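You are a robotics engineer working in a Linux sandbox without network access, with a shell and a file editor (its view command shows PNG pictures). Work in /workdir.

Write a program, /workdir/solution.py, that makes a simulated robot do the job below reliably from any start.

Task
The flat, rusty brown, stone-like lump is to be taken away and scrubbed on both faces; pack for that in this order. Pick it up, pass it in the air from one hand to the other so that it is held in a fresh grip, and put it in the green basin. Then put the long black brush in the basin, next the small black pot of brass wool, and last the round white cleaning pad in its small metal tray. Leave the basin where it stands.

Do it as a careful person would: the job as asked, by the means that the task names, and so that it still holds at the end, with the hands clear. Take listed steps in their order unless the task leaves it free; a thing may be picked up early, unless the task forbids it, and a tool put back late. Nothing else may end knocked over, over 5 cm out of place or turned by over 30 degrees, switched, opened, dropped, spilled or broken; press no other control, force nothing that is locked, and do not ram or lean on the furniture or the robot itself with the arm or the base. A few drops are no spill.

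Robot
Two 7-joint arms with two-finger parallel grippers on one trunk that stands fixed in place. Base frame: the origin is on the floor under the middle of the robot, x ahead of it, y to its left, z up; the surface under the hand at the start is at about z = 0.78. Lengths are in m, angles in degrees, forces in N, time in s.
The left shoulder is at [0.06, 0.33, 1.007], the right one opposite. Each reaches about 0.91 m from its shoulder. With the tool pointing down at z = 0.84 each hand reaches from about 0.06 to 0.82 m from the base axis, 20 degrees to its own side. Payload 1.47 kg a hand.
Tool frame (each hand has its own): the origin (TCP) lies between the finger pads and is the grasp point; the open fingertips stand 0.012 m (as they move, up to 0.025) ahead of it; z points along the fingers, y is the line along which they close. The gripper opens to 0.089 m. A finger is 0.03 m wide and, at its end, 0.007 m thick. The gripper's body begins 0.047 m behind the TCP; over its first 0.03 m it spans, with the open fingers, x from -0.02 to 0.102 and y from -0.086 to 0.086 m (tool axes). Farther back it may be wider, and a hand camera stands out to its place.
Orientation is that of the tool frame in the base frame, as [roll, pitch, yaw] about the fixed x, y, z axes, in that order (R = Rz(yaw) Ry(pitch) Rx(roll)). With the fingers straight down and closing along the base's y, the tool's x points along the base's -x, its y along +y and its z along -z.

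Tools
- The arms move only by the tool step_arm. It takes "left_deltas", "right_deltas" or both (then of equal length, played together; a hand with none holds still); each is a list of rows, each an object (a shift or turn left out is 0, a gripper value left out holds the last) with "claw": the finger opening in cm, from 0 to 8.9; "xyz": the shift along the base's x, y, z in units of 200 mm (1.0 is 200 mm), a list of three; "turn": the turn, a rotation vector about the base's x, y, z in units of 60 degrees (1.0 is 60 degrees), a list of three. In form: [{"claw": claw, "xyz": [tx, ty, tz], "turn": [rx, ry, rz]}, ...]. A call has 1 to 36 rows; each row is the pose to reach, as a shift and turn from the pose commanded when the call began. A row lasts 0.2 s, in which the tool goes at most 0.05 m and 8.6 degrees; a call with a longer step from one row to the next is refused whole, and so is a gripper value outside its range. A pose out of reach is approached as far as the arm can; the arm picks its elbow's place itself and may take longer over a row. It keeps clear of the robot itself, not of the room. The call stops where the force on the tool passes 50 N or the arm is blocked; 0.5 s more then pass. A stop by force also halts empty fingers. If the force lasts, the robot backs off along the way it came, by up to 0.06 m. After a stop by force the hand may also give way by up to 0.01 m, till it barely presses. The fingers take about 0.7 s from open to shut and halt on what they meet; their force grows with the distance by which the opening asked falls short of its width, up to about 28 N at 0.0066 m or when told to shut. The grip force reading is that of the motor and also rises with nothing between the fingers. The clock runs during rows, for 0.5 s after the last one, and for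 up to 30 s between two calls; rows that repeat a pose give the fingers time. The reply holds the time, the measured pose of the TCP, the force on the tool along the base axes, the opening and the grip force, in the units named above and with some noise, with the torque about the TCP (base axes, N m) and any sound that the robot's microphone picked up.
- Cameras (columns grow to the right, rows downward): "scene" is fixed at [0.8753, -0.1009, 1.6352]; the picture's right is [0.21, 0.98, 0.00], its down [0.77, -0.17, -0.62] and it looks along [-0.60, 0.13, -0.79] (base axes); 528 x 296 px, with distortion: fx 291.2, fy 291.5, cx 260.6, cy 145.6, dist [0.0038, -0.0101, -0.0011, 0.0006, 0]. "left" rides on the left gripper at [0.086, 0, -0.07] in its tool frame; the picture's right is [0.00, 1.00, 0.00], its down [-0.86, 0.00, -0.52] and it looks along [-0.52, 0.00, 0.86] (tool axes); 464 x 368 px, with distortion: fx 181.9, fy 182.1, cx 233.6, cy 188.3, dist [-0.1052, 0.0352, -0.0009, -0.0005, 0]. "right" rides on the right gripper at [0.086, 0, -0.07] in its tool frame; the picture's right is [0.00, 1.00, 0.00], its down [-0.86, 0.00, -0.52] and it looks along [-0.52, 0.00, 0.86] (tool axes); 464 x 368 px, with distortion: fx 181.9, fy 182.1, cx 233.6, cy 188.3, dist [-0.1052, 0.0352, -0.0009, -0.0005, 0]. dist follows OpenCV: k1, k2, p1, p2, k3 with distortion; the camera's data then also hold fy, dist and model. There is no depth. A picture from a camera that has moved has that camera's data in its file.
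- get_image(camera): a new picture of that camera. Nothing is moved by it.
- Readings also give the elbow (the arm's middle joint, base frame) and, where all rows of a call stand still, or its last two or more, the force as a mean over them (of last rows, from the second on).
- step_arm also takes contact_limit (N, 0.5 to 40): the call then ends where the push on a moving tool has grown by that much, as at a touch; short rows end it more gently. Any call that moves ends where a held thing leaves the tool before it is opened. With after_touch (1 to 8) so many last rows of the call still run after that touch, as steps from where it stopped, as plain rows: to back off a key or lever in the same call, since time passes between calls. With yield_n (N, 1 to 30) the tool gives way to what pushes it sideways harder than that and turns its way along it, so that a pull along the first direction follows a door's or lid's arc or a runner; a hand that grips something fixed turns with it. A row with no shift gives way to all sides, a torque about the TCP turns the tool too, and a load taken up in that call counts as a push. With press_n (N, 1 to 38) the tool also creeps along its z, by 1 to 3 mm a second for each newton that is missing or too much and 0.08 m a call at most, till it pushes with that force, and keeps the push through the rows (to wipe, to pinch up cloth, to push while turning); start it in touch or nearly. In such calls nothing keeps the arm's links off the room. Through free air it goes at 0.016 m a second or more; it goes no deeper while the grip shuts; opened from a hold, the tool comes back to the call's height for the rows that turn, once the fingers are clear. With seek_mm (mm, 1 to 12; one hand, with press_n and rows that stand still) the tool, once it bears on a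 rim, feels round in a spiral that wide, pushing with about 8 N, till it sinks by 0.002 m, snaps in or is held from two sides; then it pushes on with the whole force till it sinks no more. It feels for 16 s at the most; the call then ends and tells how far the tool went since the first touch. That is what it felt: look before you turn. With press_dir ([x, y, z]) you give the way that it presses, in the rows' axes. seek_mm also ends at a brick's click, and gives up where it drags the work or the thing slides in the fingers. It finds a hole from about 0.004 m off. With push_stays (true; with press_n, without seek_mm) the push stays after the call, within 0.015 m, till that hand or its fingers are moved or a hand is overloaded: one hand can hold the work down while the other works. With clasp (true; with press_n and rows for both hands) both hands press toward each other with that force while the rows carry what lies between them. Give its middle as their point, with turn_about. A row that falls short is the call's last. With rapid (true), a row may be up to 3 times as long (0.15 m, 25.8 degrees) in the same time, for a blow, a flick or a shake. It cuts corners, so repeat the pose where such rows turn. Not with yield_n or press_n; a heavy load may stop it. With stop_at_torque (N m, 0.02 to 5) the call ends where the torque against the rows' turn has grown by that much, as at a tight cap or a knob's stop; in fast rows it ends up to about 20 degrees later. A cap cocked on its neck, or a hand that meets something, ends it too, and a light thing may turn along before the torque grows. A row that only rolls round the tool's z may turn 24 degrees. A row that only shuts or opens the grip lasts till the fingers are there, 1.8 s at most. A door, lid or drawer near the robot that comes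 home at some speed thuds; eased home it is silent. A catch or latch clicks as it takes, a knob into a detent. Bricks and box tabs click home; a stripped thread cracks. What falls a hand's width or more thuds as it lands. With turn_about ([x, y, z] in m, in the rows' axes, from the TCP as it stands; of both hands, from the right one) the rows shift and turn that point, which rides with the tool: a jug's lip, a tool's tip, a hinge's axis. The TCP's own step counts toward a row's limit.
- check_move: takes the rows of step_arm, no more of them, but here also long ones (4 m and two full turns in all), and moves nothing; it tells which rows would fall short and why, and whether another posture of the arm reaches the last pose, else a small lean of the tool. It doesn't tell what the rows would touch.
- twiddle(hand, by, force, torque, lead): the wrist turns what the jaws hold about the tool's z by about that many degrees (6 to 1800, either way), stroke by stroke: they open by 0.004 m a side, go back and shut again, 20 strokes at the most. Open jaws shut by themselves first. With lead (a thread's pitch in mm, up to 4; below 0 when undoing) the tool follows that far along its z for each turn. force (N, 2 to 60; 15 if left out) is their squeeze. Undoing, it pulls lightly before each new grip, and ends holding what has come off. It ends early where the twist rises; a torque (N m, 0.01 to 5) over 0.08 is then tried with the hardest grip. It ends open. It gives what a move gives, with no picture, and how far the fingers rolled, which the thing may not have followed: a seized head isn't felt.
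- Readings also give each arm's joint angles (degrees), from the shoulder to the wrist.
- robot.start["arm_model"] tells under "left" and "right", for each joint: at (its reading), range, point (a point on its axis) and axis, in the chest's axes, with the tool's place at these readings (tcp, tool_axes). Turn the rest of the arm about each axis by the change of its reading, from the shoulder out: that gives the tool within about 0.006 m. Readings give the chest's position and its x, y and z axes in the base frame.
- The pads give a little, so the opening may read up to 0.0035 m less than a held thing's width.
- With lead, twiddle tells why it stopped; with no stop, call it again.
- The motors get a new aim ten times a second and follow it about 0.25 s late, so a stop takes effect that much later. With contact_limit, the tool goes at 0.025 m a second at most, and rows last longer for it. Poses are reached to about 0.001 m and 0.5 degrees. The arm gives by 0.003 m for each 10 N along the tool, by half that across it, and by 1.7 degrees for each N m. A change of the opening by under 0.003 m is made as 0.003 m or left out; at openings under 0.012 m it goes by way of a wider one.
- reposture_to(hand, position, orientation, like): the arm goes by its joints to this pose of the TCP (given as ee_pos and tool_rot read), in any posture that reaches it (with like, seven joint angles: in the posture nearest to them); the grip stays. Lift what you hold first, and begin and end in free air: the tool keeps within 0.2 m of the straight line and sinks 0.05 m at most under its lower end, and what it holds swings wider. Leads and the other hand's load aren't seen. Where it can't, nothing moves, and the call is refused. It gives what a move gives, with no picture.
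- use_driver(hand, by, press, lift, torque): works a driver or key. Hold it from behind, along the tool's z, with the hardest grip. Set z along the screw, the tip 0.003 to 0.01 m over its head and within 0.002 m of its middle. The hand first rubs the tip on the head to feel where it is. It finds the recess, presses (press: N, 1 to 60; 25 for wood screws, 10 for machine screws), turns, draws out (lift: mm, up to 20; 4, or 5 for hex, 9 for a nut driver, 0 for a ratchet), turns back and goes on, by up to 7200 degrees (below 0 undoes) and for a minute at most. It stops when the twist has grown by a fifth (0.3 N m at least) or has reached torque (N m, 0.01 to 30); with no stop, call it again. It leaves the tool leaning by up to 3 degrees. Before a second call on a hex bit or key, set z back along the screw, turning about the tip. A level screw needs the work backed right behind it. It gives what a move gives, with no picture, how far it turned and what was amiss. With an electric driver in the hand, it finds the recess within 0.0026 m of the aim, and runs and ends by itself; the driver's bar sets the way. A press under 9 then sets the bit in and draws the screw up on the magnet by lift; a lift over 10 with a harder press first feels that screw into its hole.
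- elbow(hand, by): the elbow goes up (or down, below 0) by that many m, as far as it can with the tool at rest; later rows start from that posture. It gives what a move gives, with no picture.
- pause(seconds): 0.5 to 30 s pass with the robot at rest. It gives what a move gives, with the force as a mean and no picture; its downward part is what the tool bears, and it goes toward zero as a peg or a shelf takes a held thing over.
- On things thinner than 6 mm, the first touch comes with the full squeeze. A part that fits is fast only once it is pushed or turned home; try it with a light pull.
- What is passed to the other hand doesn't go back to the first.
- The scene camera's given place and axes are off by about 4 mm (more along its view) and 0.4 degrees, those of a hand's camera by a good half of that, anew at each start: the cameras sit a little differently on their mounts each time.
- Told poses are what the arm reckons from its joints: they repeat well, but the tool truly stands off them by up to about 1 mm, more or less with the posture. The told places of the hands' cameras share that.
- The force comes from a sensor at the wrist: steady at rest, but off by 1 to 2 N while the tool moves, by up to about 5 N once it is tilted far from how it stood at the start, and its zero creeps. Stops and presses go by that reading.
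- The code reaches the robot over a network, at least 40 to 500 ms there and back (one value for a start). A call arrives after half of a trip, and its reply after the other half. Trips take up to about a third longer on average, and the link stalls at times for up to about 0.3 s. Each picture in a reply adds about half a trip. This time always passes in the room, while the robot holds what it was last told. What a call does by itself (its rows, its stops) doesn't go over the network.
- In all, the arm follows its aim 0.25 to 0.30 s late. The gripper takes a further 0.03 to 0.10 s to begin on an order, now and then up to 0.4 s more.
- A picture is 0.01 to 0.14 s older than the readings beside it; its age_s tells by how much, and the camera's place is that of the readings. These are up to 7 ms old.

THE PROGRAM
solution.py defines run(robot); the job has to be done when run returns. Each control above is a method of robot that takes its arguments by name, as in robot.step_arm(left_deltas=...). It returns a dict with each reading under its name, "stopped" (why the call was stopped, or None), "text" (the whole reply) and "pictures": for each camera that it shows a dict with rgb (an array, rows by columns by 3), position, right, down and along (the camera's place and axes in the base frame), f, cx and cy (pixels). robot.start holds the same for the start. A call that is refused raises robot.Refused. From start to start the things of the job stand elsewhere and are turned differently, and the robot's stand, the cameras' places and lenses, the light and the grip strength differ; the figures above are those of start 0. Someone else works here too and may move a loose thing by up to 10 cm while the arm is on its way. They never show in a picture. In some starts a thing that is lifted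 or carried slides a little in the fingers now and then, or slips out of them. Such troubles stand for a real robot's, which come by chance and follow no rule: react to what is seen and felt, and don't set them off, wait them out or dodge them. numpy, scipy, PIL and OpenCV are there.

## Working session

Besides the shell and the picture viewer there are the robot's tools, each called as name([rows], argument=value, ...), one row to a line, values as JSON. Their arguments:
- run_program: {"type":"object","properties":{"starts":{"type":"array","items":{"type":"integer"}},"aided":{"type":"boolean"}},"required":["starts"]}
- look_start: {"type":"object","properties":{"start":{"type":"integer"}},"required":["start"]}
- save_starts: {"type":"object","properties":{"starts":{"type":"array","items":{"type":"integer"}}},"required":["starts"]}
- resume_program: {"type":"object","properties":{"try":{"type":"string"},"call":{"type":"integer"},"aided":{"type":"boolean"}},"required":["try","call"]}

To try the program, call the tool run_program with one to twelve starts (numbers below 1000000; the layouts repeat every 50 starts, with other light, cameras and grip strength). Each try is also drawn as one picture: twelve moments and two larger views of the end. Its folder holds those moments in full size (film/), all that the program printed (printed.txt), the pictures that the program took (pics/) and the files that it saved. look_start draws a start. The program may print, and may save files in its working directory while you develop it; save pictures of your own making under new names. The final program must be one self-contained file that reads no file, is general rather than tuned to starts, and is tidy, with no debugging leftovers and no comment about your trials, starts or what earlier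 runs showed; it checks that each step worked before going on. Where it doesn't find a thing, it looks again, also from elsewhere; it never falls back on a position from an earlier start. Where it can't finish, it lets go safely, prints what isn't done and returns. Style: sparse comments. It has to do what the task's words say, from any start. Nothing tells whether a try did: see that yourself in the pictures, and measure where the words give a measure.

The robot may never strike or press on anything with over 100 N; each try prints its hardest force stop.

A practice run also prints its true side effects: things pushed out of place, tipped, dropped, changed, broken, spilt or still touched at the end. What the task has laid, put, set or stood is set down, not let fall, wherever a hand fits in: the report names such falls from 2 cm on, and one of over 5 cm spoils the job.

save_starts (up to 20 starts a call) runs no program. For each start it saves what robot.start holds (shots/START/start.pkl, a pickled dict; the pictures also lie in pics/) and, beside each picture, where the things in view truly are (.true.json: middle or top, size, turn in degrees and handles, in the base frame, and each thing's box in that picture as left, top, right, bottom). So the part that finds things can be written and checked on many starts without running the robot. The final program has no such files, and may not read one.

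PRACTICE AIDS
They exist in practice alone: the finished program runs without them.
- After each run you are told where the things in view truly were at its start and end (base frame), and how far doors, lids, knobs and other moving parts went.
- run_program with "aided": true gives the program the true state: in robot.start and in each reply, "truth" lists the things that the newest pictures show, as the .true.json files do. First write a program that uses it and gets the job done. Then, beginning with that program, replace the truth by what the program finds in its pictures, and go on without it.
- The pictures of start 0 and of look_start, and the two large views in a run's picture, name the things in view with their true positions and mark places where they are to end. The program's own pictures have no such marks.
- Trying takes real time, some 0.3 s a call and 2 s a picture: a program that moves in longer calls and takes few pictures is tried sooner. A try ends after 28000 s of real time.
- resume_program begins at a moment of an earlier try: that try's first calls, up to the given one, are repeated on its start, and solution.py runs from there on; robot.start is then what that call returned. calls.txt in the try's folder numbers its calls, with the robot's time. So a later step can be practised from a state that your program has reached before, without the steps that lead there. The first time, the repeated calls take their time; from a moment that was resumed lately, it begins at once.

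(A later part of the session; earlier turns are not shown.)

```bash
cd /workdir/dev; sed -n 1,270p p4_job.py
```

```text
# ---------------------------------------------------------------- the job

@dataclass
class Grip:
    hand: Hand
    find: Find
    hold: Hold
    lean: float
    pose: np.ndarray
    out: np.ndarray
    aside: np.ndarray = None
    cost: float = 0.0

    @property
    def entry(self):
        """Where the last stretch of the way down begins."""
        return shifted(self.pose, self.out + ENTRY)

    @property
    def hover(self):
        return self.hand.within_reach(raised(backed(shifted(self.pose, self.out), 0.1), SAFE_HEIGHT))

    def likeness(self, other):
        """1 where the fingertips come down on the same spots, 2 where hand and lean are the same as well."""
        turn = abs(wrap(2 * (self.hold.yaw - other.hold.yaw))) / 2
        same_spots = np.linalg.norm(self.hold.xy - other.hold.xy) < 0.01 and turn < 25
        return same_spots * (1 + (self.hand is other.hand and abs(self.lean - other.lean) < 10))


@dataclass
class Place:
    xy: np.ndarray
    pose: np.ndarray
    room: float


class Job:
    VIEWPOINTS = [0.66, 0.06], [0.42, -0.2], [0.8, 0.15], [0.5, 0.1], [0.65, -0.22], [0.35, 0.3]
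    LEANS = 0, -8, 8, -15, 15, -20, -25, *range(20, 61, 5)

    def __init__(self, robot):
        self.robot, self.reading = robot, robot.start
        self.left, self.right = Hand(self, "left"), Hand(self, "right")
        self.scene_tint, self.scene_offset = View(robot.start["pictures"]["scene"]).tint, np.zeros(3)
        self.basin = None
        self.contents = np.zeros(self.floor([0, 0]).xy.shape[:2], bool)
        self.passed = False
        self.missed = []
        self.to_do = [Lump(), Brush(), Pot(), Pad()]

    def work(self):
        self.right.unfold()
        self.left.unfold()
        self.locate_basin()
        while self.to_do:
            self.pack(self.to_do[0])
            self.to_do.pop(0)
        self.left.park()
        self.right.park()

    def pack(self, thing):
        self.missed, last_seen, before = [], None, self.contents
        for _ in range(8):
            hand = last_seen is not None and self.pick(thing, self.sightings_near(thing, last_seen))
            if not hand and thing.fell_at is not None and self.passed:
                self.study_basin(self.use(self.left))
                if self.basin_gained(thing, before):
                    return
            hand = hand or self.pick(thing, self.sightings(thing))
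            if not hand:
                raise Failure(f"the {thing.name} could not be " + ("picked up" if self.missed else "found in reach"))
            try:
                last_seen = self.deliver(hand)
                if level_at(last_seen, self.basin) == FLOOR:
                    if self.basin_gained(thing, before):
                        return
                    thing.fell_at = last_seen
            except Dropped as slip:
                print(f"{slip}; fetching it again")
                last_seen = thing.fell_at = slip.where
                for hand in (self.right, self.left):
                    hand.rise()
                    hand.open_to(OPEN)
        raise Failure(f"the {thing.name} would not stay in the hand")

    def deliver(self, hand):
        """Takes the load as far as this grip allows, and returns where it was left."""
        load = hand.load
        if not load.thing.bears(load.lean):
            return self.slide_clear(hand)
        if load.aside is not None:
            hand.move(shifted(hand.pose, load.aside + 0.0015 * UP), touch=load.thing.touch)
        hand.rise()
        if isinstance(load.thing, Lump) and hand is self.right:
            return self.put_in_basin(self.left) if self.pass_over(load.thing) else self.put_back(hand)
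        if abs(load.lean) > 15 and self.plan_in_basin(hand).room < 0.003:
            return self.bring_nearer(hand)
        return self.put_in_basin(hand)

    def give_up(self):
        """Sets down what is still held and takes the hands away."""
        for hand in (self.left, self.right):
            try:
                if hand.load:
                    self.put_back(hand)
                else:
                    hand.open_to(hand.width + RELEASE)
                hand.park()
            except (Failure, self.robot.Refused) as failure:
                print(f"While clearing up, {failure}.")

    def use(self, hand):
        (self.right if hand is self.left else self.left).park()
        return hand

    # -- looking

    def floor(self, basin):
        return Grid(basin, 0.13, 0.002)

    def scene(self):
        picture = self.robot.get_image(camera="scene")["pictures"]["scene"]
        return View(picture, self.scene_offset, self.scene_tint, basin=self.basin)

    def survey(self, xy, hand=None):
        """A view from high up, with the camera looking down on this place."""
        hand = self.use(hand or (self.left if xy[1] > -0.05 else self.right))
        yaw = hand.facing(np.asarray(xy))
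        pose = make_pose([*xy, TABLE + 0.34], yaw, 22 * heading(yaw))
        hand.travel(shifted(pose, -axes_of(pose) @ CAMERA))
        if not hand.load:
            hand.open_to(OPEN)
        return hand.beyond_load(hand.look_down())

    def locate_basin(self):
        for xy in (None, [0.4, 0.12], [0.45, -0.15]):
            find = find_basin(self.survey(xy) if xy else self.scene(), np.array([0.45, 0.0]), 0.35)
            if find.score > 0.3:
                self.basin = find.xy
                self.study_basin(self.use(self.left))
                if not xy and np.linalg.norm(self.basin - find.xy) < 0.025:
                    self.scene_offset[:2] = self.basin - find.xy
                return
        raise Failure("the green basin is not in sight")

    def follow_basin(self):
        """Whether the scene camera shows that the basin has been moved; if so, its new place is taken."""
        find = find_basin(self.scene(), self.basin, 0.2)
        moved = find.score > 0.3 and np.linalg.norm(find.xy - self.basin) > 0.015
        if moved:
            self.basin = find.xy
        return moved

    def study_basin(self, hand, yaw=None):
        """Looks into the basin from above, for its place and for what lies in it."""
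        yaw = hand.facing(self.basin) if yaw is None else yaw
        lean = hand.load.lean * heading(yaw) if hand.load else (0, 0)
        height = max(TABLE + 0.24, hand.safe_height())
        for _ in range(3):
            hand.travel(make_pose([*(self.basin - 0.02 * heading(yaw)), height], yaw, lean))
            view, former = hand.look_down(), self.basin
            if hand.load:
                hand.load.thing.review(hand.load, view, hand.pose)
            view = hand.beyond_load(view)
            find = find_basin(view, former, 0.13)
            if find.score > 0.3:
                self.basin = find.xy
            else:
                self.follow_basin()
            if np.linalg.norm(self.basin - former) < 0.03:
                floor = self.floor(self.basin)
                taken, seen = clutter(view, floor)
                self.contents = np.where(seen, taken, self.contents) & (floor.radii(0.13) < 0.115)
                return
        raise Failure("the green basin could not be made out")

    def basin_gained(self, thing, before):
        """Whether enough of the basin's floor has come to be covered for the thing to lie there."""
        added = self.contents & ~ndimage.binary_dilation(before, iterations=2)
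        return added.sum() * self.floor(self.basin).cell ** 2 > 0.3 * thing.area

    def sightings_near(self, thing, xy):
        """Likely places round this one, seen from above it and then from beyond the basin's rim."""
        for viewpoint in (xy, self.basin + 0.29 * heading(bearing(xy - self.basin))):
            view = self.survey(viewpoint)
            for least, half in ((thing.sure, 0.2), (0.3, 0.12)):
                yield from ((find, view) for find in thing.search(view, xy, half, least))

    def sightings(self, thing):
        """Places where the thing may be, likeliest first, from one viewpoint after the other."""
        viewpoints = (None, *self.VIEWPOINTS) if thing.plain_from_afar else (*self.VIEWPOINTS, None)
        for least in (thing.sure, 0.3):
            for xy in viewpoints:
                view = self.survey(xy) if xy else self.scene()
                yield from ((find, view) for find in thing.search(view, np.array([0.58, -0.05]), 0.45, least))

    def recognise(self, thing, view, near, half, least):
        finds = thing.search(view, near, half, least)
        return max(finds, key=lambda find: find.score - 2 * np.linalg.norm(find.xy - near), default=None)

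    # -- picking

    def hands_for(self, thing):
        if not isinstance(thing, Lump):
            return [(self.left, 0.0), (self.right, 0.25)]
        return [(self.left, 0.0), (self.right, 4.0)] if self.passed else [(self.right, 0.0)]

    def grip_at(self, thing, hand, find, hold, lean):
        """The grip with the fingertips low beside the thing, leaning about the line along which they close."""
        facing = hand.facing(find.xy)
        pose = make_pose([0, 0, 0], facing + wrap(hold.yaw - facing), lean * heading(hold.yaw))
        tip = tip_reach(thing.width)
        anchor = placed(np.array([-0.015 * np.clip(lean / 45, -1, 1), 0, tip]), pose)
        lowest = placed(box([-0.015, 0.015], [0], [tip]), pose)[:, 2].min()
        height = level_at(find.xy, self.basin) + thing.tip_height(find)
        pose = shifted(pose, [*(hold.xy - anchor[:2]), height - lowest])
        return Grip(hand, find, hold, lean, pose, hand.way_out(pose, thing.opening))

    def plan_grip(self, thing, find, view, present=None):
        """The grip that is within reach, keeps clear of the basin and leaves the fingers most room."""
        level = level_at(find.xy, self.basin)
        grid = Grid(find.xy, 0.16, 0.002)
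        body, roughly = thing.body(find, level), thing.body(find, level, 0.004)
        taken, seen = clutter(view.without([roughly]), grid)
        ground, wired = Ground(grid, taken & seen), Ground(grid, wires(view, grid, roughly))
        shape, tips = gripper_points(thing.opening), np.vstack([tip_points(thing.opening), tip_points(thing.width)])
        options = []
        for hand, hand_cost in self.hands_for(thing):
            for hold in thing.holds(find):
                twist = abs(wrap(hold.yaw - hand.facing(find.xy)))
                cost = hand_cost + hold.cost + twist / 900 + 2 * ramp(twist, 95, 165)
                if present:
                    cost += 0.15 * ramp(abs(wrap(hold.yaw - present.hold.yaw)), 0, 20)
                    cost += 0.5 * (hand is not present.hand)
                options += [(cost + 0.4 * (lean != 0) + abs(lean) / 30 + 1.5 * (not thing.bears(lean)), hand, hold, lean)
                            for lean in self.LEANS]
        best, least = None, 4.0 if level == FLOOR and self.passed else 12.0
        for cost, *choice in sorted(options, key=lambda option: option[0]):
            if cost >= least:
                break
            grip = self.grip_at(thing, choice[0], find, *choice[1:])
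            if not grip.hand.reaches(grip.pose):
                continue
            points = placed(shape, grip.pose)
            cost += 1.5 * ramp(ground.clearance(points), 0.008, -0.012)
            way_in = points + np.multiply.outer(np.linspace(0, 1, 4), grip.out + ENTRY)[:, None]
            cost += 12 * ramp(basin_gap(way_in, self.basin, level == FLOOR).min(), 0.005, -0.015)
            cost += 20 * np.linalg.norm(grip.out) + 200 * abs(grip.out @ axes_of(grip.pose)[:, 1])
            cost += 3 * ramp(np.linalg.norm(points[:, :2] - grip.hand.shoulder[:2], axis=1).min(), 0.11, 0.07)
            cost += 2 * ramp(wired.clearance(placed(tips, grip.pose)), 0.002, 0) if present else 0
            cost += sum((0, 0.7, 0.9)[grip.likeness(miss)] for miss in self.missed)
            if cost < least:
                best, least, grip.cost = grip, cost, cost
        if best and level == TABLE and wired.clearance(body) < 0.005:
            best.aside = self.plan_escape(best, thing, ground, wired)
        return best

    def plan_escape(self, grip, thing, ground, wired):
        """The shift that draws a thing out from under a wire before it is lifted."""
        body, tips = thing.body(grip.find, TABLE), placed(tip_points(thing.width), grip.pose)

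        def wish(shift):
            on_the_way = wired.clearance(tips + np.outer(np.linspace(0.1, 1, 10), shift)[:, None]).min()
            return 3 * ramp(wired.clearance(body + shift), 0.012, -0.002) + ramp(on_the_way, 0.002, -0.002)

        return self.plan_slide(grip.hand, grip.pose, body, thing.width, ground, (0.01, 0.02, 0.03), wish)

    def plan_slide(self, hand, pose, body, width, ground, lengths, wish):
```

```bash
cd /workdir/dev; sed -n 271,520p p4_job.py; cat wrap.py seg.sh
```

```text
        """The shift along the bench that best fits the wish and keeps the hand and its load clear of the rest."""
        shape = np.vstack([body, placed(gripper_points(min(OPEN, width + RELEASE)), pose)])

        def cost(shift):
            points = shape + np.multiply.outer([0.5, 1.0], shift)[:, None]
            return (4 * ramp(ground.clearance(points).min(), 0.01, -0.03) + wish(shift) + 8 * np.linalg.norm(shift)
                    + 10 * ramp(basin_gap(points, self.basin, False).min(), 0.01, -0.02)
                    + 10 * (not hand.reaches(shifted(pose, shift))))

        return min(at_height(np.vstack([circle(length) for length in lengths]), 0), key=cost)

    def pick(self, thing, sightings):
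        """Tries one sighting after the other; returns the hand that has the thing."""
        for find, view in sightings:
            grip = self.look_closely(thing, self.plan_grip(thing, find, view))
            while grip:
                if self.close_on(thing, grip):
                    return grip.hand
                self.missed.append(grip)
                if len(self.missed) > 15:
                    raise Failure(f"the {thing.name} could not be picked up")
                grip = self.look_closely(thing, grip)
                if not grip:
                    return self.pick(thing, chain(self.sightings_near(thing, self.missed[-1].find.xy), sightings))
        return None

    def look_closely(self, thing, grip):
        """Hovers over a grip, and plans it anew until the picture from there bears it out."""
        for _ in range(4):
            if not grip:
                break
            hand, former = self.use(grip.hand), grip.find
            hand.travel(grip.hover)
            view = hand.look_down()
            find = self.recognise(thing, view, former.xy, 0.14, thing.sure)
            grip = find and self.plan_grip(thing, find, view, grip)
            if grip and grip.hand is hand and np.linalg.norm(find.xy - former.xy) < 0.03:
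                break
        return grip

    def close_on(self, thing, grip):
        hand = self.use(grip.hand)
        hand.rise()
        hand.open_to(thing.opening)
        hand.go(grip.hover)
        if not hand.move(grip.entry, touch=5):
            return False
        find = self.recognise(thing, hand.look_down(), grip.find.xy, 0.04, 0.3)
        hold = find and min(thing.holds(find), key=grip.hold.distance)
        if not hold or grip.hold.distance(hold) > 0.009:
            return False
        pose = self.grip_at(thing, hand, find, hold, grip.lean).pose
        pose[5] = grip.pose[5] + wrap(pose[5] - grip.pose[5])
        hand.go(shifted(pose, 0.75 * (grip.out + ENTRY)))
        hand.move(pose, touch=4)
        if hand.pose[2] < pose[2] + 0.003:
            down = hand.pose
            if hold.nudge is not None:
                hand.move(shifted(down, [*hold.nudge, 0]))
            if thing.fits(hand.squeeze()):
                level = level_at(find.xy, self.basin)
                body = in_tool(thing.body(find, level), down)
                hand.load = Load(thing, hand.width, body, find, level, down, grip.aside)
                return True
        hand.open_to(thing.opening)
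        return False

    # -- passing the lump

    def taking_pose(self, lump, centre, axes, giver):
        """The pose with a finger on either face of the lump, from the side away from the giver's camera."""
        normal = axes[:, 2] * np.sign(-axes[:, 2] @ axes_of(giver)[:, 2])
        across = axes_of(giver)[:, 0]
        along = across - (across @ normal) * normal
        along /= np.linalg.norm(along)
        point = centre + (0.008 - tip_reach(lump.height)) * along
        return pose_of(point, np.column_stack([np.cross(normal, along), normal, along]))

    def pass_over(self, lump):
        """The right hand offers the lump by its edges, and the left takes it by its faces."""
        giver, taker = self.right, self.left
        load = giver.load
        centre, axes = lump.frame(load.find, load.level)
        centre, axes = in_tool(centre, load.pose), axes_of(load.pose).T @ axes
        meeting = np.maximum(self.basin + [-0.02, -0.32], [0.3, -0.28])
        giver.travel(make_pose([*meeting, TABLE + 0.17], PASSING, (load.lean - 15) * heading(PASSING)))
        frame = self.take_over(lump, (placed(centre, giver.pose), axes_of(giver.pose) @ axes))
        if not frame:
            taker.park()
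            return False
        body = in_tool(lump.corners(*frame), taker.pose)
        spare = self.laying_pose(body, meeting + 0.03 * heading(PASSING), TABLE)
        taker.load = Load(lump, taker.width, body, load.find, TABLE, spare, by_faces=True)
        giver.open_to(OPEN)
        giver.go(backed(giver.pose, 0.06))
        taker.check_load()
        self.passed = True
        giver.park()
        return True

    def take_over(self, lump, frame):
        """Closes the left hand on the lump. Returns how the lump sits, or None if it hangs too crookedly."""
        giver, taker = self.right, self.left
        goal = self.taking_pose(lump, *frame, giver.pose)
        taker.open_to(0.046)
        taker.travel(make_pose(backed(goal, 0.16)[:3] + 0.04 * UP, goal[5]))
        taker.go(backed(goal, 0.16))
        for _ in range(3):
            taker.go(backed(goal, 0.075))
            giver.check_load()
            views = [giver.look(), taker.look(finger_hulls(giver.pose, giver.width, 0.001))]
            *frame, agreement = lump.fit_held(views, *frame, axes_of(giver.pose))
            goal = self.taking_pose(lump, *frame, giver.pose)
            toward_fingertips = axes_of(goal)[:, 2] @ axes_of(giver.pose)[:, 2]
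            if agreement < 0.7 or not -0.55 < toward_fingertips < 0.2:
                break
            taker.go(backed(goal, 0.07))
            giver.check_load()
            if taker.move(goal, touch=3) and 0.02 < taker.squeeze() < 0.029:
                return frame
            taker.open_to(0.046)
        giver.check_load()
        taker.go(backed(taker.pose, 0.06))
        return None

    def laying_pose(self, body, xy, level):
        """The pose that rests the low edge of the lump, held by its faces, so that it comes to lie at xy."""
        pose = make_pose([0, 0, 0], PASSING + 90, 48 * heading(PASSING))
        points = placed(body, pose)
        foot = points[points[:, 2].argmin()]
        middle, way = points.mean(axis=0) - foot, heading(PASSING)
        aside = middle[:2] - (middle[:2] @ way) * way
        return shifted(pose, at_height(xy + 0.85 * np.hypot(middle[:2] @ way, middle[2]) * way - aside, level) - foot)

    # -- putting down

    def plan_place(self, hand, ground, places, wish, margin):
        """The place and pose that best fit the wish and leave the load and the hand this margin all round."""
        load, level = hand.load, level_at(places.mean(axis=0), self.basin)
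        shape = np.vstack([load.body, gripper_points(min(OPEN, load.width + RELEASE))])
        facing = hand.facing(places.mean(axis=0))
        best, least = None, np.inf
        for yaw in facing + np.arange(-150, 151, 10):
            turn = yaw - load.pose[5]
            pose = make_pose([0, 0, 0], yaw, spin(turn) @ load.pose[3:5])
            body, tips = placed(load.body, pose), placed(finger_points(load.width), pose)
            shift = at_height(places - body[:, :2].mean(axis=0), level - min(body[:, 2].min(), tips[:, 2].min()))
            points = placed(shape, pose) + shift[:, None]
            gap = basin_gap(points, self.basin, level == FLOOR).min(axis=-1)
            room = np.minimum(ground.clearance(points), gap)
            cost = 12 * ramp(room, margin, -0.03) + 12 * ramp(gap, 0, -0.03) + wish(load.find.angle + turn)
            cost += 2 * ramp(abs(yaw - facing), 100, 165)
            cost += 3 * ramp(np.linalg.norm((shift - 0.269 * axes_of(pose)[:, 2] - hand.shoulder)[:, :2], axis=1), 0.22, 0.1)
            for k in np.argsort(cost):
                if cost[k] >= least:
                    break
                if hand.reaches(shifted(pose, shift[k])):
                    best, least = Place(places[k], shifted(pose, shift[k]), room[k]), cost[k]
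        if not best:
            raise Failure(f"there is no place for the {load.thing.name} within reach")
        return best

    def plan_in_basin(self, hand):
        thing = hand.load.thing
        if hand.load.by_faces:
            return Place(self.basin + thing.spot, self.laying_pose(hand.load.body, self.basin + thing.spot, FLOOR), 1)
        places = Grid([0, 0], 0.076, 0.004).xy.reshape(-1, 2)
        places = places[np.linalg.norm(places, axis=1) < 0.077]

        def wish(angle):
            askew = 0 if thing.spot_angle is None else abs(wrap(2 * (angle - thing.spot_angle))) / 2
            return np.linalg.norm(places - thing.spot, axis=1) / 0.04 + askew / 30

        return self.plan_place(hand, Ground(self.floor(self.basin), self.contents), self.basin + places, wish, 0.009)

    def set_down(self, hand, pose, leeway):
        """Lowers the load till it touches and lets go, unless it touches higher up than the leeway allows."""
        touch = 5 if hand.load.by_faces else hand.load.thing.touch
        way = hand.load.way_down(pose)
        hand.travel(raised(way[0], hand.safe_height()))
        way = [shifted(way[0], 0.045 * UP), *way[:-1], shifted(pose, -0.012 * UP)]
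        touched = not all(hand.move(stage, touch if stage is way[-1] else 5) for stage in way)
        if touched and hand.pose[2] < pose[2] + leeway:
            hand.let_go()
        hand.rise()
        return hand.load is None

    def put_in_basin(self, hand):
        """Carries the load low and straight to its place; looks into the basin again if it finds no rest there."""
        for leeway in (0.018, 0.025, 0.04, 0.04):
            place = self.plan_in_basin(hand)
            hand.travel(raised(place.pose, hand.safe_height()))
            if not self.follow_basin() and self.set_down(hand, place.pose, leeway):
                self.study_basin(hand)
                return place.xy
            if not hand.load.by_faces:
                self.study_basin(hand, place.pose[5])
        raise Failure(f"the {hand.load.thing.name} could not be set down in the basin")

    def put_back(self, hand):
        load = hand.load
        if not self.set_down(hand, shifted(load.pose, hand.way_out(load.pose, OPEN)), 0.12):
            raise Failure(f"the {load.thing.name} could not be put back")
        return load.find.xy

    def bring_nearer(self, hand):
        """Lays a thing that only a steeply leaning hand could reach on a free part of the bench."""
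        for middle in ([0.42, -0.22], [0.62, -0.05], [0.42, -0.22]):
            grid = Grid(middle, 0.32, 0.002)
            taken, seen = clutter(self.survey(middle, hand), grid)
            places = Grid(middle, 0.14, 0.01).xy.reshape(-1, 2)
            place = self.plan_place(hand, Ground(grid, taken | ~seen), places,
                                    lambda _: 5 * np.linalg.norm(places - middle, axis=1), 0.02)
            if place.room > 0.003 and self.set_down(hand, place.pose, 0.012):
                return place.xy
        raise Failure(f"there is no free place to take the {hand.load.thing.name} in a better grip")

    def slide_clear(self, hand):
        """Draws the lump, which a steeply leaning hand can't carry, along the bench away from the basin."""
        load, start = hand.load, hand.pose
        grid = Grid(load.find.xy, 0.25, 0.002)
        taken, seen = clutter(self.scene().without([placed(load.body * 1.2, start), *arm_hulls(start)]), grid)
        shift = self.plan_slide(hand, start, placed(load.body, start), load.width, Ground(grid, taken & seen),
                                (0.05, 0.075, 0.1),
                                lambda by: 3 * ramp(np.linalg.norm(load.find.xy + by[:2] - self.basin), 0.27, 0.18))
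        hand.move(shifted(start, shift), touch=20)
        where = load.find.xy + hand.pose[:2] - start[:2]
        hand.let_go()
        hand.rise()
        return where


def run(robot):
    job = Job(robot)
    try:
        job.work()
        print("All four things are in the basin.")
    except (Failure, robot.Refused) as failure:
        print(f"Stopped: {failure}. Not in the basin: {', '.join(thing.name for thing in job.to_do) or 'nothing'}.")
        job.give_up()


# ================= development wrapper =================
import sys as _sys, pickle as _pickle, traceback as _tb, time as _time
_run = run
_WAS = {}; _REC = []; _TRUTH = {}; _LAST = {}
_NAMES = {'Lump': 'rusty scrap iron lump', 'Brush': 'flux brush', 'Pot': 'brass wool tip cleaner', 'Pad': 'alcohol pad'}
def _r(x, n=3): return np.round(np.asarray(x, float), n).tolist()
class _Proxy:
    def __init__(s, robot): s.r = robot; s.start = robot.start; s.Refused = robot.Refused; s.n = 0; s.t = 0
    def __getattr__(s, name):
        def call(**k):
            s.n += 1
            r = getattr(s.r, name)(**k)
            s.t = r.get('time', s.t)
            _LAST['now'] = {t['name']: t for t in r.get('truth', []) if 'centre' in t}
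            for n, t in _LAST['now'].items():
                old = _WAS.get(n); _WAS[n] = t; job = _LAST.get('job')
                held = job and job.to_do and n == _NAMES[type(job.to_do[0]).__name__] and (job.left.load or job.right.load)
                d = old and np.linalg.norm(np.array(t['centre']) - old['centre'])
                if old and d > 0.006 and n != 'insulation offcut' and not held and not _WAS.get(('held', n)): print(f'  MOVED call {s.n} {n} {old["centre"]} -> {t["centre"]} d {d:.3f} yaw {old.get("yaw")} -> {t.get("yaw")} tilt {t.get("tilt")}')
                _WAS['held', n] = bool(held)
            job = _LAST.get('job')
            if job and job.to_do:
                t = _LAST['now'].get(_NAMES[type(job.to_do[0]).__name__])
                for h in (job.left, job.right):
                    if not h.load: _WAS.pop(h.side, None)
                    elif t and h.side + '_ee_pos' in r:
                        ax = Rotation.from_euler('xyz', r[h.side+'_tool_rot'], degrees=True).as_matrix()
                        now = (np.array(t['centre']) - r[h.side+'_ee_pos']) @ ax * 1000
                        old = _WAS.get(h.side); _WAS[h.side] = now, t['tilt'], s.t
                        if old and np.linalg.norm(now - old[0]) > 2.2 and not k.get('contact_limit') and 'claw' not in str(k):
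                            print(f'  SLID call {s.n} t {old[2]:.0f}-{s.t:.0f} {h.side} {job.to_do[0].name} {_r(old[0],0)} -> {_r(now,0)} tilt {old[1]} -> {t["tilt"]} z {t["centre"][2]} w {r[h.side+"_gripper_width"]} {(r.get("stopped") or "")[:90]}')
            if name == 'get_image':
                _LAST['pic'] = r['pictures'][k['camera']]; _LAST['cam'] = k['camera']
                _LAST['truth'] = {t['name']: t for t in r.get('truth', []) if 'centre' in t}
                _TRUTH.update(_LAST['truth'])
            return r
        return call
def _wrap(cls, name, after=None, before=None):
    f = getattr(cls, name)
    def g(*a, **k):
        if before: before(*a, **k)
        r = f(*a, **k)
        if after: after(r, *a, **k)
        return r
    setattr(cls, name, g)
def _caller(skip=()):
    return [f.name for f in _tb.extract_stack() if f.name not in ('g', '_caller', '_seen', '<lambda>', 'look', 'scene', 'look_down')][-1]
def _seen(view, obj, *a, **k):
    view.id = len(_REC); view.truth = _LAST['truth']; job = _LAST['job']
    _REC.append(dict(view=dict(view.__dict__, rgb=view.rgb.astype('u1'), clear=view.clear.astype('u1')), cam=_LAST['cam'], by=_caller(), thing=type(job.to_do[0]).__name__ if job.to_do else None,
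                     known=dict(_TRUTH), left=job.left.pose, right=job.right.pose, widths=(job.left.width, job.right.width), basin=job.basin, call=job.robot.n))
    print(f'  pic {view.id} {_LAST["cam"]} {_REC[-1]["by"]} call {job.robot.n}')
def _moved(r, h, goal, touch=None):
    R = h.job.reading; e = h.pose - goal; x = ''
    t = h.job.to_do and _LAST.get('now', {}).get(_NAMES[type(h.job.to_do[0]).__name__])
    if t and np.linalg.norm(t['centre']-h.pose[:3]) < 0.1: x = f"IN {_r(in_tool(np.array(t['centre']), h.pose)*1000,0)} tilt {t['tilt']} yaw {wrap(t['yaw']-h.pose[5]):.0f}"
    print(f'  [{h.job.robot.n} {R["time"]:.0f}s] {h.side[0]} {_r(goal[:3])} {_r(goal[3:],0)} {"T" if touch else ""} err {_r(e[:3]*1000,1)} {np.abs(e[3:]).max():.1f} w {h.width} q {_r(R[h.side+"_joint angles"],0)} F {R[h.side+"_contact_force"]} {x} {(r or "")[:70]}')
def _found(r, thing, view, near, half, least):
    t = view.truth.get(_NAMES[type(thing).__name__])
    for f in r[:3]:
        print(f'  find {thing.name} pic {view.id} score {f.score:.2f} {_r(f.xy)} ang {f.angle:.0f} roll {f.roll}', t and f'ERR {_r((f.xy-t["centre"][:2])*1000,1)} yaw {wrap(f.angle-t["yaw"]):.1f} tilt {t["tilt"]}')
    if not r: print(f'  find {thing.name} pic {view.id} none', t and t['centre'])
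def _true_find(thing, view, near, half):
    t = view.truth.get(_NAMES[type(thing).__name__])
    if not t or np.abs(np.array(t['centre'][:2]) - near).max() > half: return []
    return [Find(1.0, np.array(t['centre'][:2]), t['yaw'] if isinstance(thing, Brush) else 0.0)]
def run(robot):
    out = _sys.stdout; _sys.stdout = open('log.txt', 'w'); t0 = _time.process_time()
    for cls in (Lump, Brush, Pot, Pad):
        if cls.__name__ in _USE_TRUTH: cls.find = _true_find
    _wrap(Thing, 'search', _found)
    _wrap(Job, '__init__', lambda r, job, robot: (_LAST.update(job=job), print('offsets', _r(job.left.mount.offset()*1000,1), _r(job.right.mount.offset()*1000,1), 'tints', _r(job.left.tint), _r(job.right.tint), _r(job.scene_tint))))
    _wrap(Hand, 'look', _seen); _wrap(Job, 'scene', _seen); _wrap(Hand, 'glide', _moved)
    _wrap(Hand, 'squeeze', lambda r, h: print('  squeeze', h.side, h.width, h.job.reading[h.side+'_gripper_force'], h.job.reading[h.side+'_contact_force']))
    _wrap(Hand, 'unfold', lambda r, h: print('  unfold', h.side, _r(h.pose), h.job.reading[h.side+'_joint angles']))
    _wrap(Job, 'plan_grip', lambda r, *a: print('  grip', r and (r.hand.side, _r(r.pose[:3]), _r(r.pose[3:],0), 'cost %.2f'%r.cost, r.aside is not None and ('ASIDE', _r(r.aside)))))
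    _wrap(Job, 'plan_place', lambda r, job, *a: print('  place', _r(r.pose[:3]), _r(r.pose[3:],0), 'rel', _r(r.xy-job.basin), 'room', _r(r.room)))
    _wrap(Job, 'basin_gained', lambda r, job, th, before: print('  gained', r, round((job.contents & ~ndimage.binary_dilation(before, iterations=2)).sum()*0.04, 1)))
    _wrap(Job, 'follow_basin', lambda r, job: print('  follow', r))
    _wrap(Job, 'study_basin', lambda r, job, *a: print('  basin', _r(job.basin), 'basin' in _TRUTH and _r((job.basin-_TRUTH['basin']['centre'][:2])*1000,1), 'taken cm2', job.contents.sum()*0.04))
    _wrap(Hand, 'slip_out', lambda r, h: _moved(h.job.reading['stopped'], h, h.pose))
    def held(r, lump, views, centre, axes, tool):
        t = views[-1].truth.get(_NAMES['Lump'])
        print('  held: shift', _r((r[0]-centre)@tool*1000,1), 'turn', _r(Rotation.from_matrix(r[1]@axes.T).as_rotvec(degrees=True)@tool,1), 'agree %.2f' % r[2], t and ('ERR', _r((r[0]-t['centre'])@tool*1000,1), t['tilt'], round(np.degrees(np.arccos(r[1][2,2])))))
    _wrap(Lump, 'fit_held', held)
    def reviewed(r, b, load, view, pose):
        t = view.truth.get(_NAMES['Brush'])
        print('  review: swing', load.swing, 'middle', _r(load.body.mean(axis=0)*1000,0), t and ('TRUE', _r(in_tool(np.array(t['centre']), pose)*1000,0), t['tilt']))
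    _wrap(Brush, 'review', reviewed)
    for name in ('pack', 'pick', 'close_on', 'pass_over', 'put_in_basin', 'bring_nearer', 'slide_clear', 'put_back', 'give_up'):
        _wrap(Job, name, before=lambda job, *a, name=name: print(name.upper(), job.to_do and job.to_do[0].name))
    try: _run(_Proxy(robot))
    except Exception: _tb.print_exc(file=_sys.stdout)
    finally:
        _pickle.dump(_REC, open('rec.pkl', 'wb')); print('cpu %.0f s' % (_time.process_time()-t0), 'pics', len(_REC), 'calls', _LAST['job'].robot.n)
        _sys.stdout.close(); _sys.stdout = out
        L = open('log.txt').read().splitlines()
        print('\n'.join(l[:200] for l in L[1:] if l[0] != ' ' and not l.split()[0].isupper())[-600:])
#!/bin/bash
# seg.sh RUN FROMCALL TOCALL
awk -v a=$2 -v b=$3 '{ if (match($0,/^  \[[0-9]+ /)) c=substr($0,4,RLENGTH-4)+0; if (c>=a && c<=b) print }' /workdir/runs/$1/log.txt | sed -E 's/ q \[[^]]*\]//; s/\.0([],])/\1/g; s/ err \[[^]]*\] [0-9.]+//' | cut -c1-${4:-190}
```

```bash
cd /workdir/dev; ./seg.sh 029_start213 40 118 230 | cut -c1-230 | head -150
```

```text
  [40 95s] l [0.317, 0.087, 0.867] [0, -48, 0] T w 0.0236 F [0, 0, -8.8] IN [2, 1, 15] tilt 43 yaw 33 
  [41 99s] l [0.317, 0.087, 0.81] [0, -48, 0] T w 0.0236 F [0.1, 0.6, -7.9] IN [1, 0, 14] tilt 43 yaw 34 stopped in row 20 (left hand): the force on the tool changed by as muc
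  [42 103s] l [0.316, 0.121, 0.836] [0, -48, -0]  w 0.0796 F [-0.3, -0.1, 0.2] IN [5, -5, 53] tilt 0 yaw 31 
  [43 105s] l [0.316, 0.143, 0.856] [0, -48, -0]  w 0.0796 F [0.5, 0.1, -0.1] IN [4, -5, 82] tilt 0 yaw 31 
  [44 107s] l [0.316, 0.143, 0.935] [0, -48, -0]  w 0.0796 F [-0.1, -0.2, 0]  
  [45 111s] l [0.304, 0.15, 1.02] [0, 0, -36]  w 0.0796 F [0.1, 0, -0.2]  
  pic 9 left study_basin call 46
  basin [0.34, 0.128] [0, -2] taken cm2 51.96
  gained True 52.0
PACK black brush
PICK black brush
  [47 115s] l [0.611, 0.082, 1.023] [20, -9, -24]  w 0.0796 F [0.2, 0.1, 0.1]  
  pic 10 left survey call 49
  find black brush pic 10 score 1.00 [0.657, -0.109] ang 186 roll 0 ERR [0.2, 1.5] yaw -0.2 tilt 0
  grip ('right', [0.621, -0.112, 0.805], [0, 0, 6], 'cost 1.17', ('ASIDE', [-0.017, 0.01, 0]))
  [50 121s] l [0.32, 0.47, 1.1] [0, 0, 28]  w 0.0883 F [0.5, 0.1, -0.1]  
  [51 125s] r [0.621, -0.112, 0.935] [0, 0, 6]  w 0.0887 F [-0.4, 0.1, 0.1]  
  pic 11 right look_closely call 52
  find black brush pic 11 score 1.00 [0.657, -0.11] ang 187 roll 0 ERR [0.2, 0.4] yaw 0.8 tilt 0
  grip ('right', [0.595, -0.117, 0.805], [0, 0, 7], 'cost 1.50', False)
CLOSE_ON black brush
  [54 129s] r [0.595, -0.117, 0.935] [0, 0, 7]  w 0.0203 F [-0.2, 0.1, 0.2]  
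  [55 134s] r [0.595, -0.117, 0.845] [0, 0, 7] T w 0.0203 F [-0.1, 0.2, 0.2] IN [63, 0, 57] tilt 0 yaw 179 
  pic 12 right close_on call 56
  find black brush pic 12 none [0.657, -0.11, 0.789]
  [57 137s] r [0.594, -0.117, 0.935] [0, 0, 7]  w 0.0203 F [0.1, 0.1, -0.1]  
  [58 139s] r [0.595, -0.117, 0.935] [0, 0, 7]  w 0.0203 F [0.2, 0, -0.1]  
  pic 13 right look_closely call 59
  find black brush pic 13 score 1.00 [0.656, -0.109] ang 187 roll 0 ERR [-0.7, 0.6] yaw 0.8 tilt 0
  grip ('right', [0.607, -0.115, 0.805], [0, 0, 7], 'cost 1.51', False)
CLOSE_ON black brush
  [60 141s] r [0.607, -0.115, 0.935] [0, 0, 7]  w 0.0203 F [-0.4, 0.2, 0.1]  
  [61 146s] r [0.607, -0.115, 0.845] [0, 0, 7] T w 0.0203 F [0, -0.1, -0.2] IN [51, -0, 56] tilt 0 yaw 180 
  pic 14 right close_on call 62
  find black brush pic 14 none [0.657, -0.11, 0.789]
  [63 149s] r [0.607, -0.116, 0.935] [-0, -0, 7]  w 0.0203 F [-0.2, 0, 0.2]  
  [64 151s] r [0.607, -0.115, 0.935] [0, 0, 7]  w 0.0203 F [-0.1, 0.1, 0.1]  
  pic 15 right look_closely call 65
  find black brush pic 15 score 1.00 [0.656, -0.11] ang 187 roll 0 ERR [-0.5, 0.4] yaw 0.7 tilt 0
  grip ('right', [0.622, -0.114, 0.808], [-15, -2, 7], 'cost 1.96', False)
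CLOSE_ON black brush
  [66 154s] r [0.625, -0.119, 0.935] [-15, -2, 7]  w 0.0203 F [-0.2, 0, 0]  
  [67 159s] r [0.622, -0.114, 0.848] [-15, -2, 7] T w 0.0203 F [0, 0, 0.1] IN [49, 1, 48] tilt 0 yaw 179 
  pic 16 right close_on call 68
  find black brush pic 16 none [0.657, -0.11, 0.789]
  [69 162s] r [0.622, -0.114, 0.935] [-15, -2, 7]  w 0.0203 F [-0.2, -0.2, -0.1]  
  [70 163s] r [0.625, -0.119, 0.935] [-15, -2, 7]  w 0.0203 F [-0.2, 0.2, -0.1]  
  pic 17 right look_closely call 71
  find black brush pic 17 none [0.657, -0.11, 0.789]
PICK black brush
  [72 167s] r [0.606, -0.128, 1.023] [21, 8, 20]  w 0.0203 F [0, 0.2, 0.1]  
  MOVED call 74 neck board wire [0.698, -0.367, 0.834] -> [0.699, -0.356, 0.832] d 0.011 yaw None -> None tilt None
  pic 18 right survey call 74
  find black brush pic 18 score 1.00 [0.656, -0.109] ang 186 roll 0 ERR [-1.5, 1.3] yaw -0.2 tilt 0
  grip ('left', [0.606, -0.114, 0.805], [0, 0, 6], 'cost 1.68', False)
  [75 174s] r [0.32, -0.47, 1.1] [0, 0, -28]  w 0.0887 F [0.1, 0.3, 0.1]  
  [76 178s] l [0.586, -0.098, 0.935] [0, 0, 6]  w 0.0883 F [0.3, 0.1, 0.4]  
  pic 19 left look_closely call 77
  find black brush pic 19 score 1.00 [0.657, -0.11] ang 187 roll 0 ERR [-0.4, -0.4] yaw 0.7 tilt 0
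  grip ('left', [0.594, -0.118, 0.805], [0, 0, 7], 'cost 1.98', False)
CLOSE_ON black brush
  [79 182s] l [0.579, -0.105, 0.935] [0, 0, 7]  w 0.0203 F [0.1, 0.1, -0.1]  
  [80 188s] l [0.594, -0.118, 0.845] [0, 0, 7] T w 0.0203 F [0, 0.2, 0.1] IN [63, -0, 56] tilt 0 yaw 179 
  pic 20 left close_on call 81
  find black brush pic 20 none [0.657, -0.11, 0.789]
  [82 190s] l [0.579, -0.105, 0.935] [0, 0, 7]  w 0.0203 F [0.1, 0.2, 0.3]  
  [83 192s] l [0.579, -0.105, 0.935] [0, 0, 7]  w 0.0203 F [0.1, 0.3, -0.1]  
  pic 21 left look_closely call 84
  find black brush pic 21 score 1.00 [0.656, -0.11] ang 186 roll 0 ERR [-0.5, 0.1] yaw -0.2 tilt 0
  grip ('left', [0.607, -0.115, 0.805], [0, 0, 6], 'cost 1.87', False)
CLOSE_ON black brush
  [85 194s] l [0.583, -0.096, 0.935] [0, 0, 6]  w 0.0203 F [0.4, 0.2, 0]  
  [86 200s] l [0.607, -0.115, 0.845] [0, 0, 6] T w 0.0203 F [-0.1, -0.2, 0.3] IN [52, -1, 57] tilt 0 yaw -180 
  pic 22 left close_on call 87
  find black brush pic 22 score 0.99 [0.657, -0.112] ang 185 roll 0 ERR [-0.4, -1.7] yaw -0.9 tilt 0
  [88 202s] l [0.607, -0.116, 0.835] [0, 0, 5]  w 0.0203 F [0, 0.1, 0] IN [50, -1, 46] tilt 0 yaw -179 
  [89 206s] l [0.607, -0.116, 0.805] [0, 0, 5] T w 0.0203 F [0.3, 0, 0.1] IN [50, -2, 17] tilt 0 yaw -179 
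  squeeze left 0.012 27.9 [0.2, 0, 0.4]
  [92 209s] l [0.607, -0.116, 0.846] [0, 0, 5]  w 0.012 F [0.1, 0, -0.4] IN [51, 0, 16] tilt 0 yaw -180 
  [93 212s] l [0.564, -0.081, 0.995] [-0, 0, 5]  w 0.012 F [0.1, 0.1, -0.1] IN [50, 0, 17] tilt 0 yaw -180 
PUT_IN_BASIN black brush
  place [0.325, 0.193, 0.81] [0, -0, -126] rel [-0.044, 0.024] room 0.008
  [94 220s] l [0.325, 0.193, 0.995] [0, -0, -126]  w 0.012 F [0.2, 0.2, -0.1] IN [50, 0, 17] tilt 1 yaw 180 
  pic 23 scene follow_basin call 95
  follow True
  [96 222s] l [0.326, 0.156, 1.02] [-0, -0, -126]  w 0.012 F [0.1, -0.1, -0.1] IN [50, 0, 17] tilt 1 yaw 180 
  pic 24 left study_basin call 97
  review: swing 0 middle [50, -0, 17] ('TRUE', [50, 0, 17], 1)
  basin [0.34, 0.128] [0, -2] taken cm2 54.08
  place [0.325, 0.193, 0.81] [0, -0, -126] rel [-0.044, 0.024] room 0.008
  [98 225s] l [0.325, 0.193, 0.995] [0, -0, -126]  w 0.012 F [-0.2, 0.2, 0] IN [50, -0, 18] tilt 0 yaw -180 
  pic 25 scene follow_basin call 99
  follow True
  [100 227s] l [0.326, 0.156, 1.02] [-0, -0, -126]  w 0.012 F [0, 0.3, -0.4] IN [50, -1, 18] tilt 0 yaw 180 
  pic 26 left study_basin call 101
  review: swing 0 middle [50, -0, 17] ('TRUE', [50, -1, 18], 0)
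  basin [0.34, 0.128] [0, -2] taken cm2 53.56
  place [0.325, 0.193, 0.81] [0, -0, -126] rel [-0.044, 0.024] room 0.008
  [102 230s] l [0.325, 0.193, 0.995] [0, -0, -126]  w 0.012 F [0, 0.1, -0.2] IN [50, -1, 18] tilt 1 yaw -180 
  pic 27 scene follow_basin call 103
  follow True
  [104 232s] l [0.326, 0.156, 1.02] [-0, -0, -126]  w 0.012 F [0.2, 0, -0.5] IN [49, -0, 17] tilt 0 yaw 180 
  pic 28 left study_basin call 105
  review: swing 0 middle [50, -0, 17] ('TRUE', [49, -0, 17], 0)
  basin [0.34, 0.128] [0, -2] taken cm2 53.68
  place [0.325, 0.193, 0.81] [0, -0, -126] rel [-0.044, 0.024] room 0.008
  [106 235s] l [0.325, 0.193, 0.995] [0, -0, -126]  w 0.012 F [-0.1, 0.2, 0.2] IN [50, -0, 17] tilt 1 yaw -180 
  pic 29 scene follow_basin call 107
  follow True
  [108 237s] l [0.326, 0.156, 1.02] [-0, -0, -126]  w 0.012 F [0.2, 0.4, -0.1] IN [50, 0, 17] tilt 0 yaw 180 
  pic 30 left study_basin call 109
  review: swing 0 middle [50, -0, 17] ('TRUE', [50, 0, 17], 0)
  basin [0.34, 0.128] [0, -2] taken cm2 54.2
Stopped: the black brush could not be set down in the basin. Not in the basin: black brush, pot of brass wool, cleaning pad.
GIVE_UP black brush
PUT_BACK black brush
  [110 244s] l [0.568, -0.084, 0.995] [0, 0, 5]  w 0.012 F [0.4, -0.3, -0.3] IN [51, -0, 17] tilt 0 yaw -180 
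  [112 253s] l [0.607, -0.116, 0.851] [0, 0, 5] T w 0.012 F [0.5, 0.5, 0] IN [50, -0, 16] tilt 1 yaw 180 
  [113 258s] l [0.607, -0.116, 0.794] [0, 0, 5] T w 0.012 F [-0.1, 0.4, 0.4] IN [50, 0, 17] tilt 0 yaw -180 stopped in row 20 (left hand): the force on the tool changed by as muc
  [115 261s] l [0.607, -0.116, 0.846] [0, 0, 5]  w 0.0199 F [0.2, 0.1, -0.5] IN [50, -1, 57] tilt 0 yaw -180 
  [116 263s] l [0.584, -0.098, 0.935] [0, 0, 5]  w 0.0199 F [0.1, 0.1, -0.2]  
  [117 268s] l [0.32, 0.47, 1.1] [0, 0, 28]  w 0.0199 F [0, -0.2, -0.1]  
cpu 15 s pics 31 calls 118
```

```bash
cd /workdir/dev; cat rec.py | head -40; python rec.py 029_start213 12 14 16 17 22 23
```

```text
from common import *; import prog; from prog import *
def recs(run):
    out=[]
    for r in pickle.load(open(f'/workdir/runs/{run}/rec.pkl','rb')):
        v=View.__new__(View); v.__dict__.update(r['view']); v.rgb=v.rgb.astype('f4'); v.clear=v.clear.astype('f4'); v.meta=r; v.basin=r['basin']; v.run=run; out.append(v)
    return out
def show(run,ids,cols=3,path='/workdir/view/a.png'):
    V=recs(run); sheet([V[i].rgb.astype('u1') for i in ids],cols,path,[f"{i} {V[i].meta['cam']} {V[i].meta['by']}" for i in ids])
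if __name__=='__main__':
    import sys; show(sys.argv[1],[int(a) for a in sys.argv[2:]])
```

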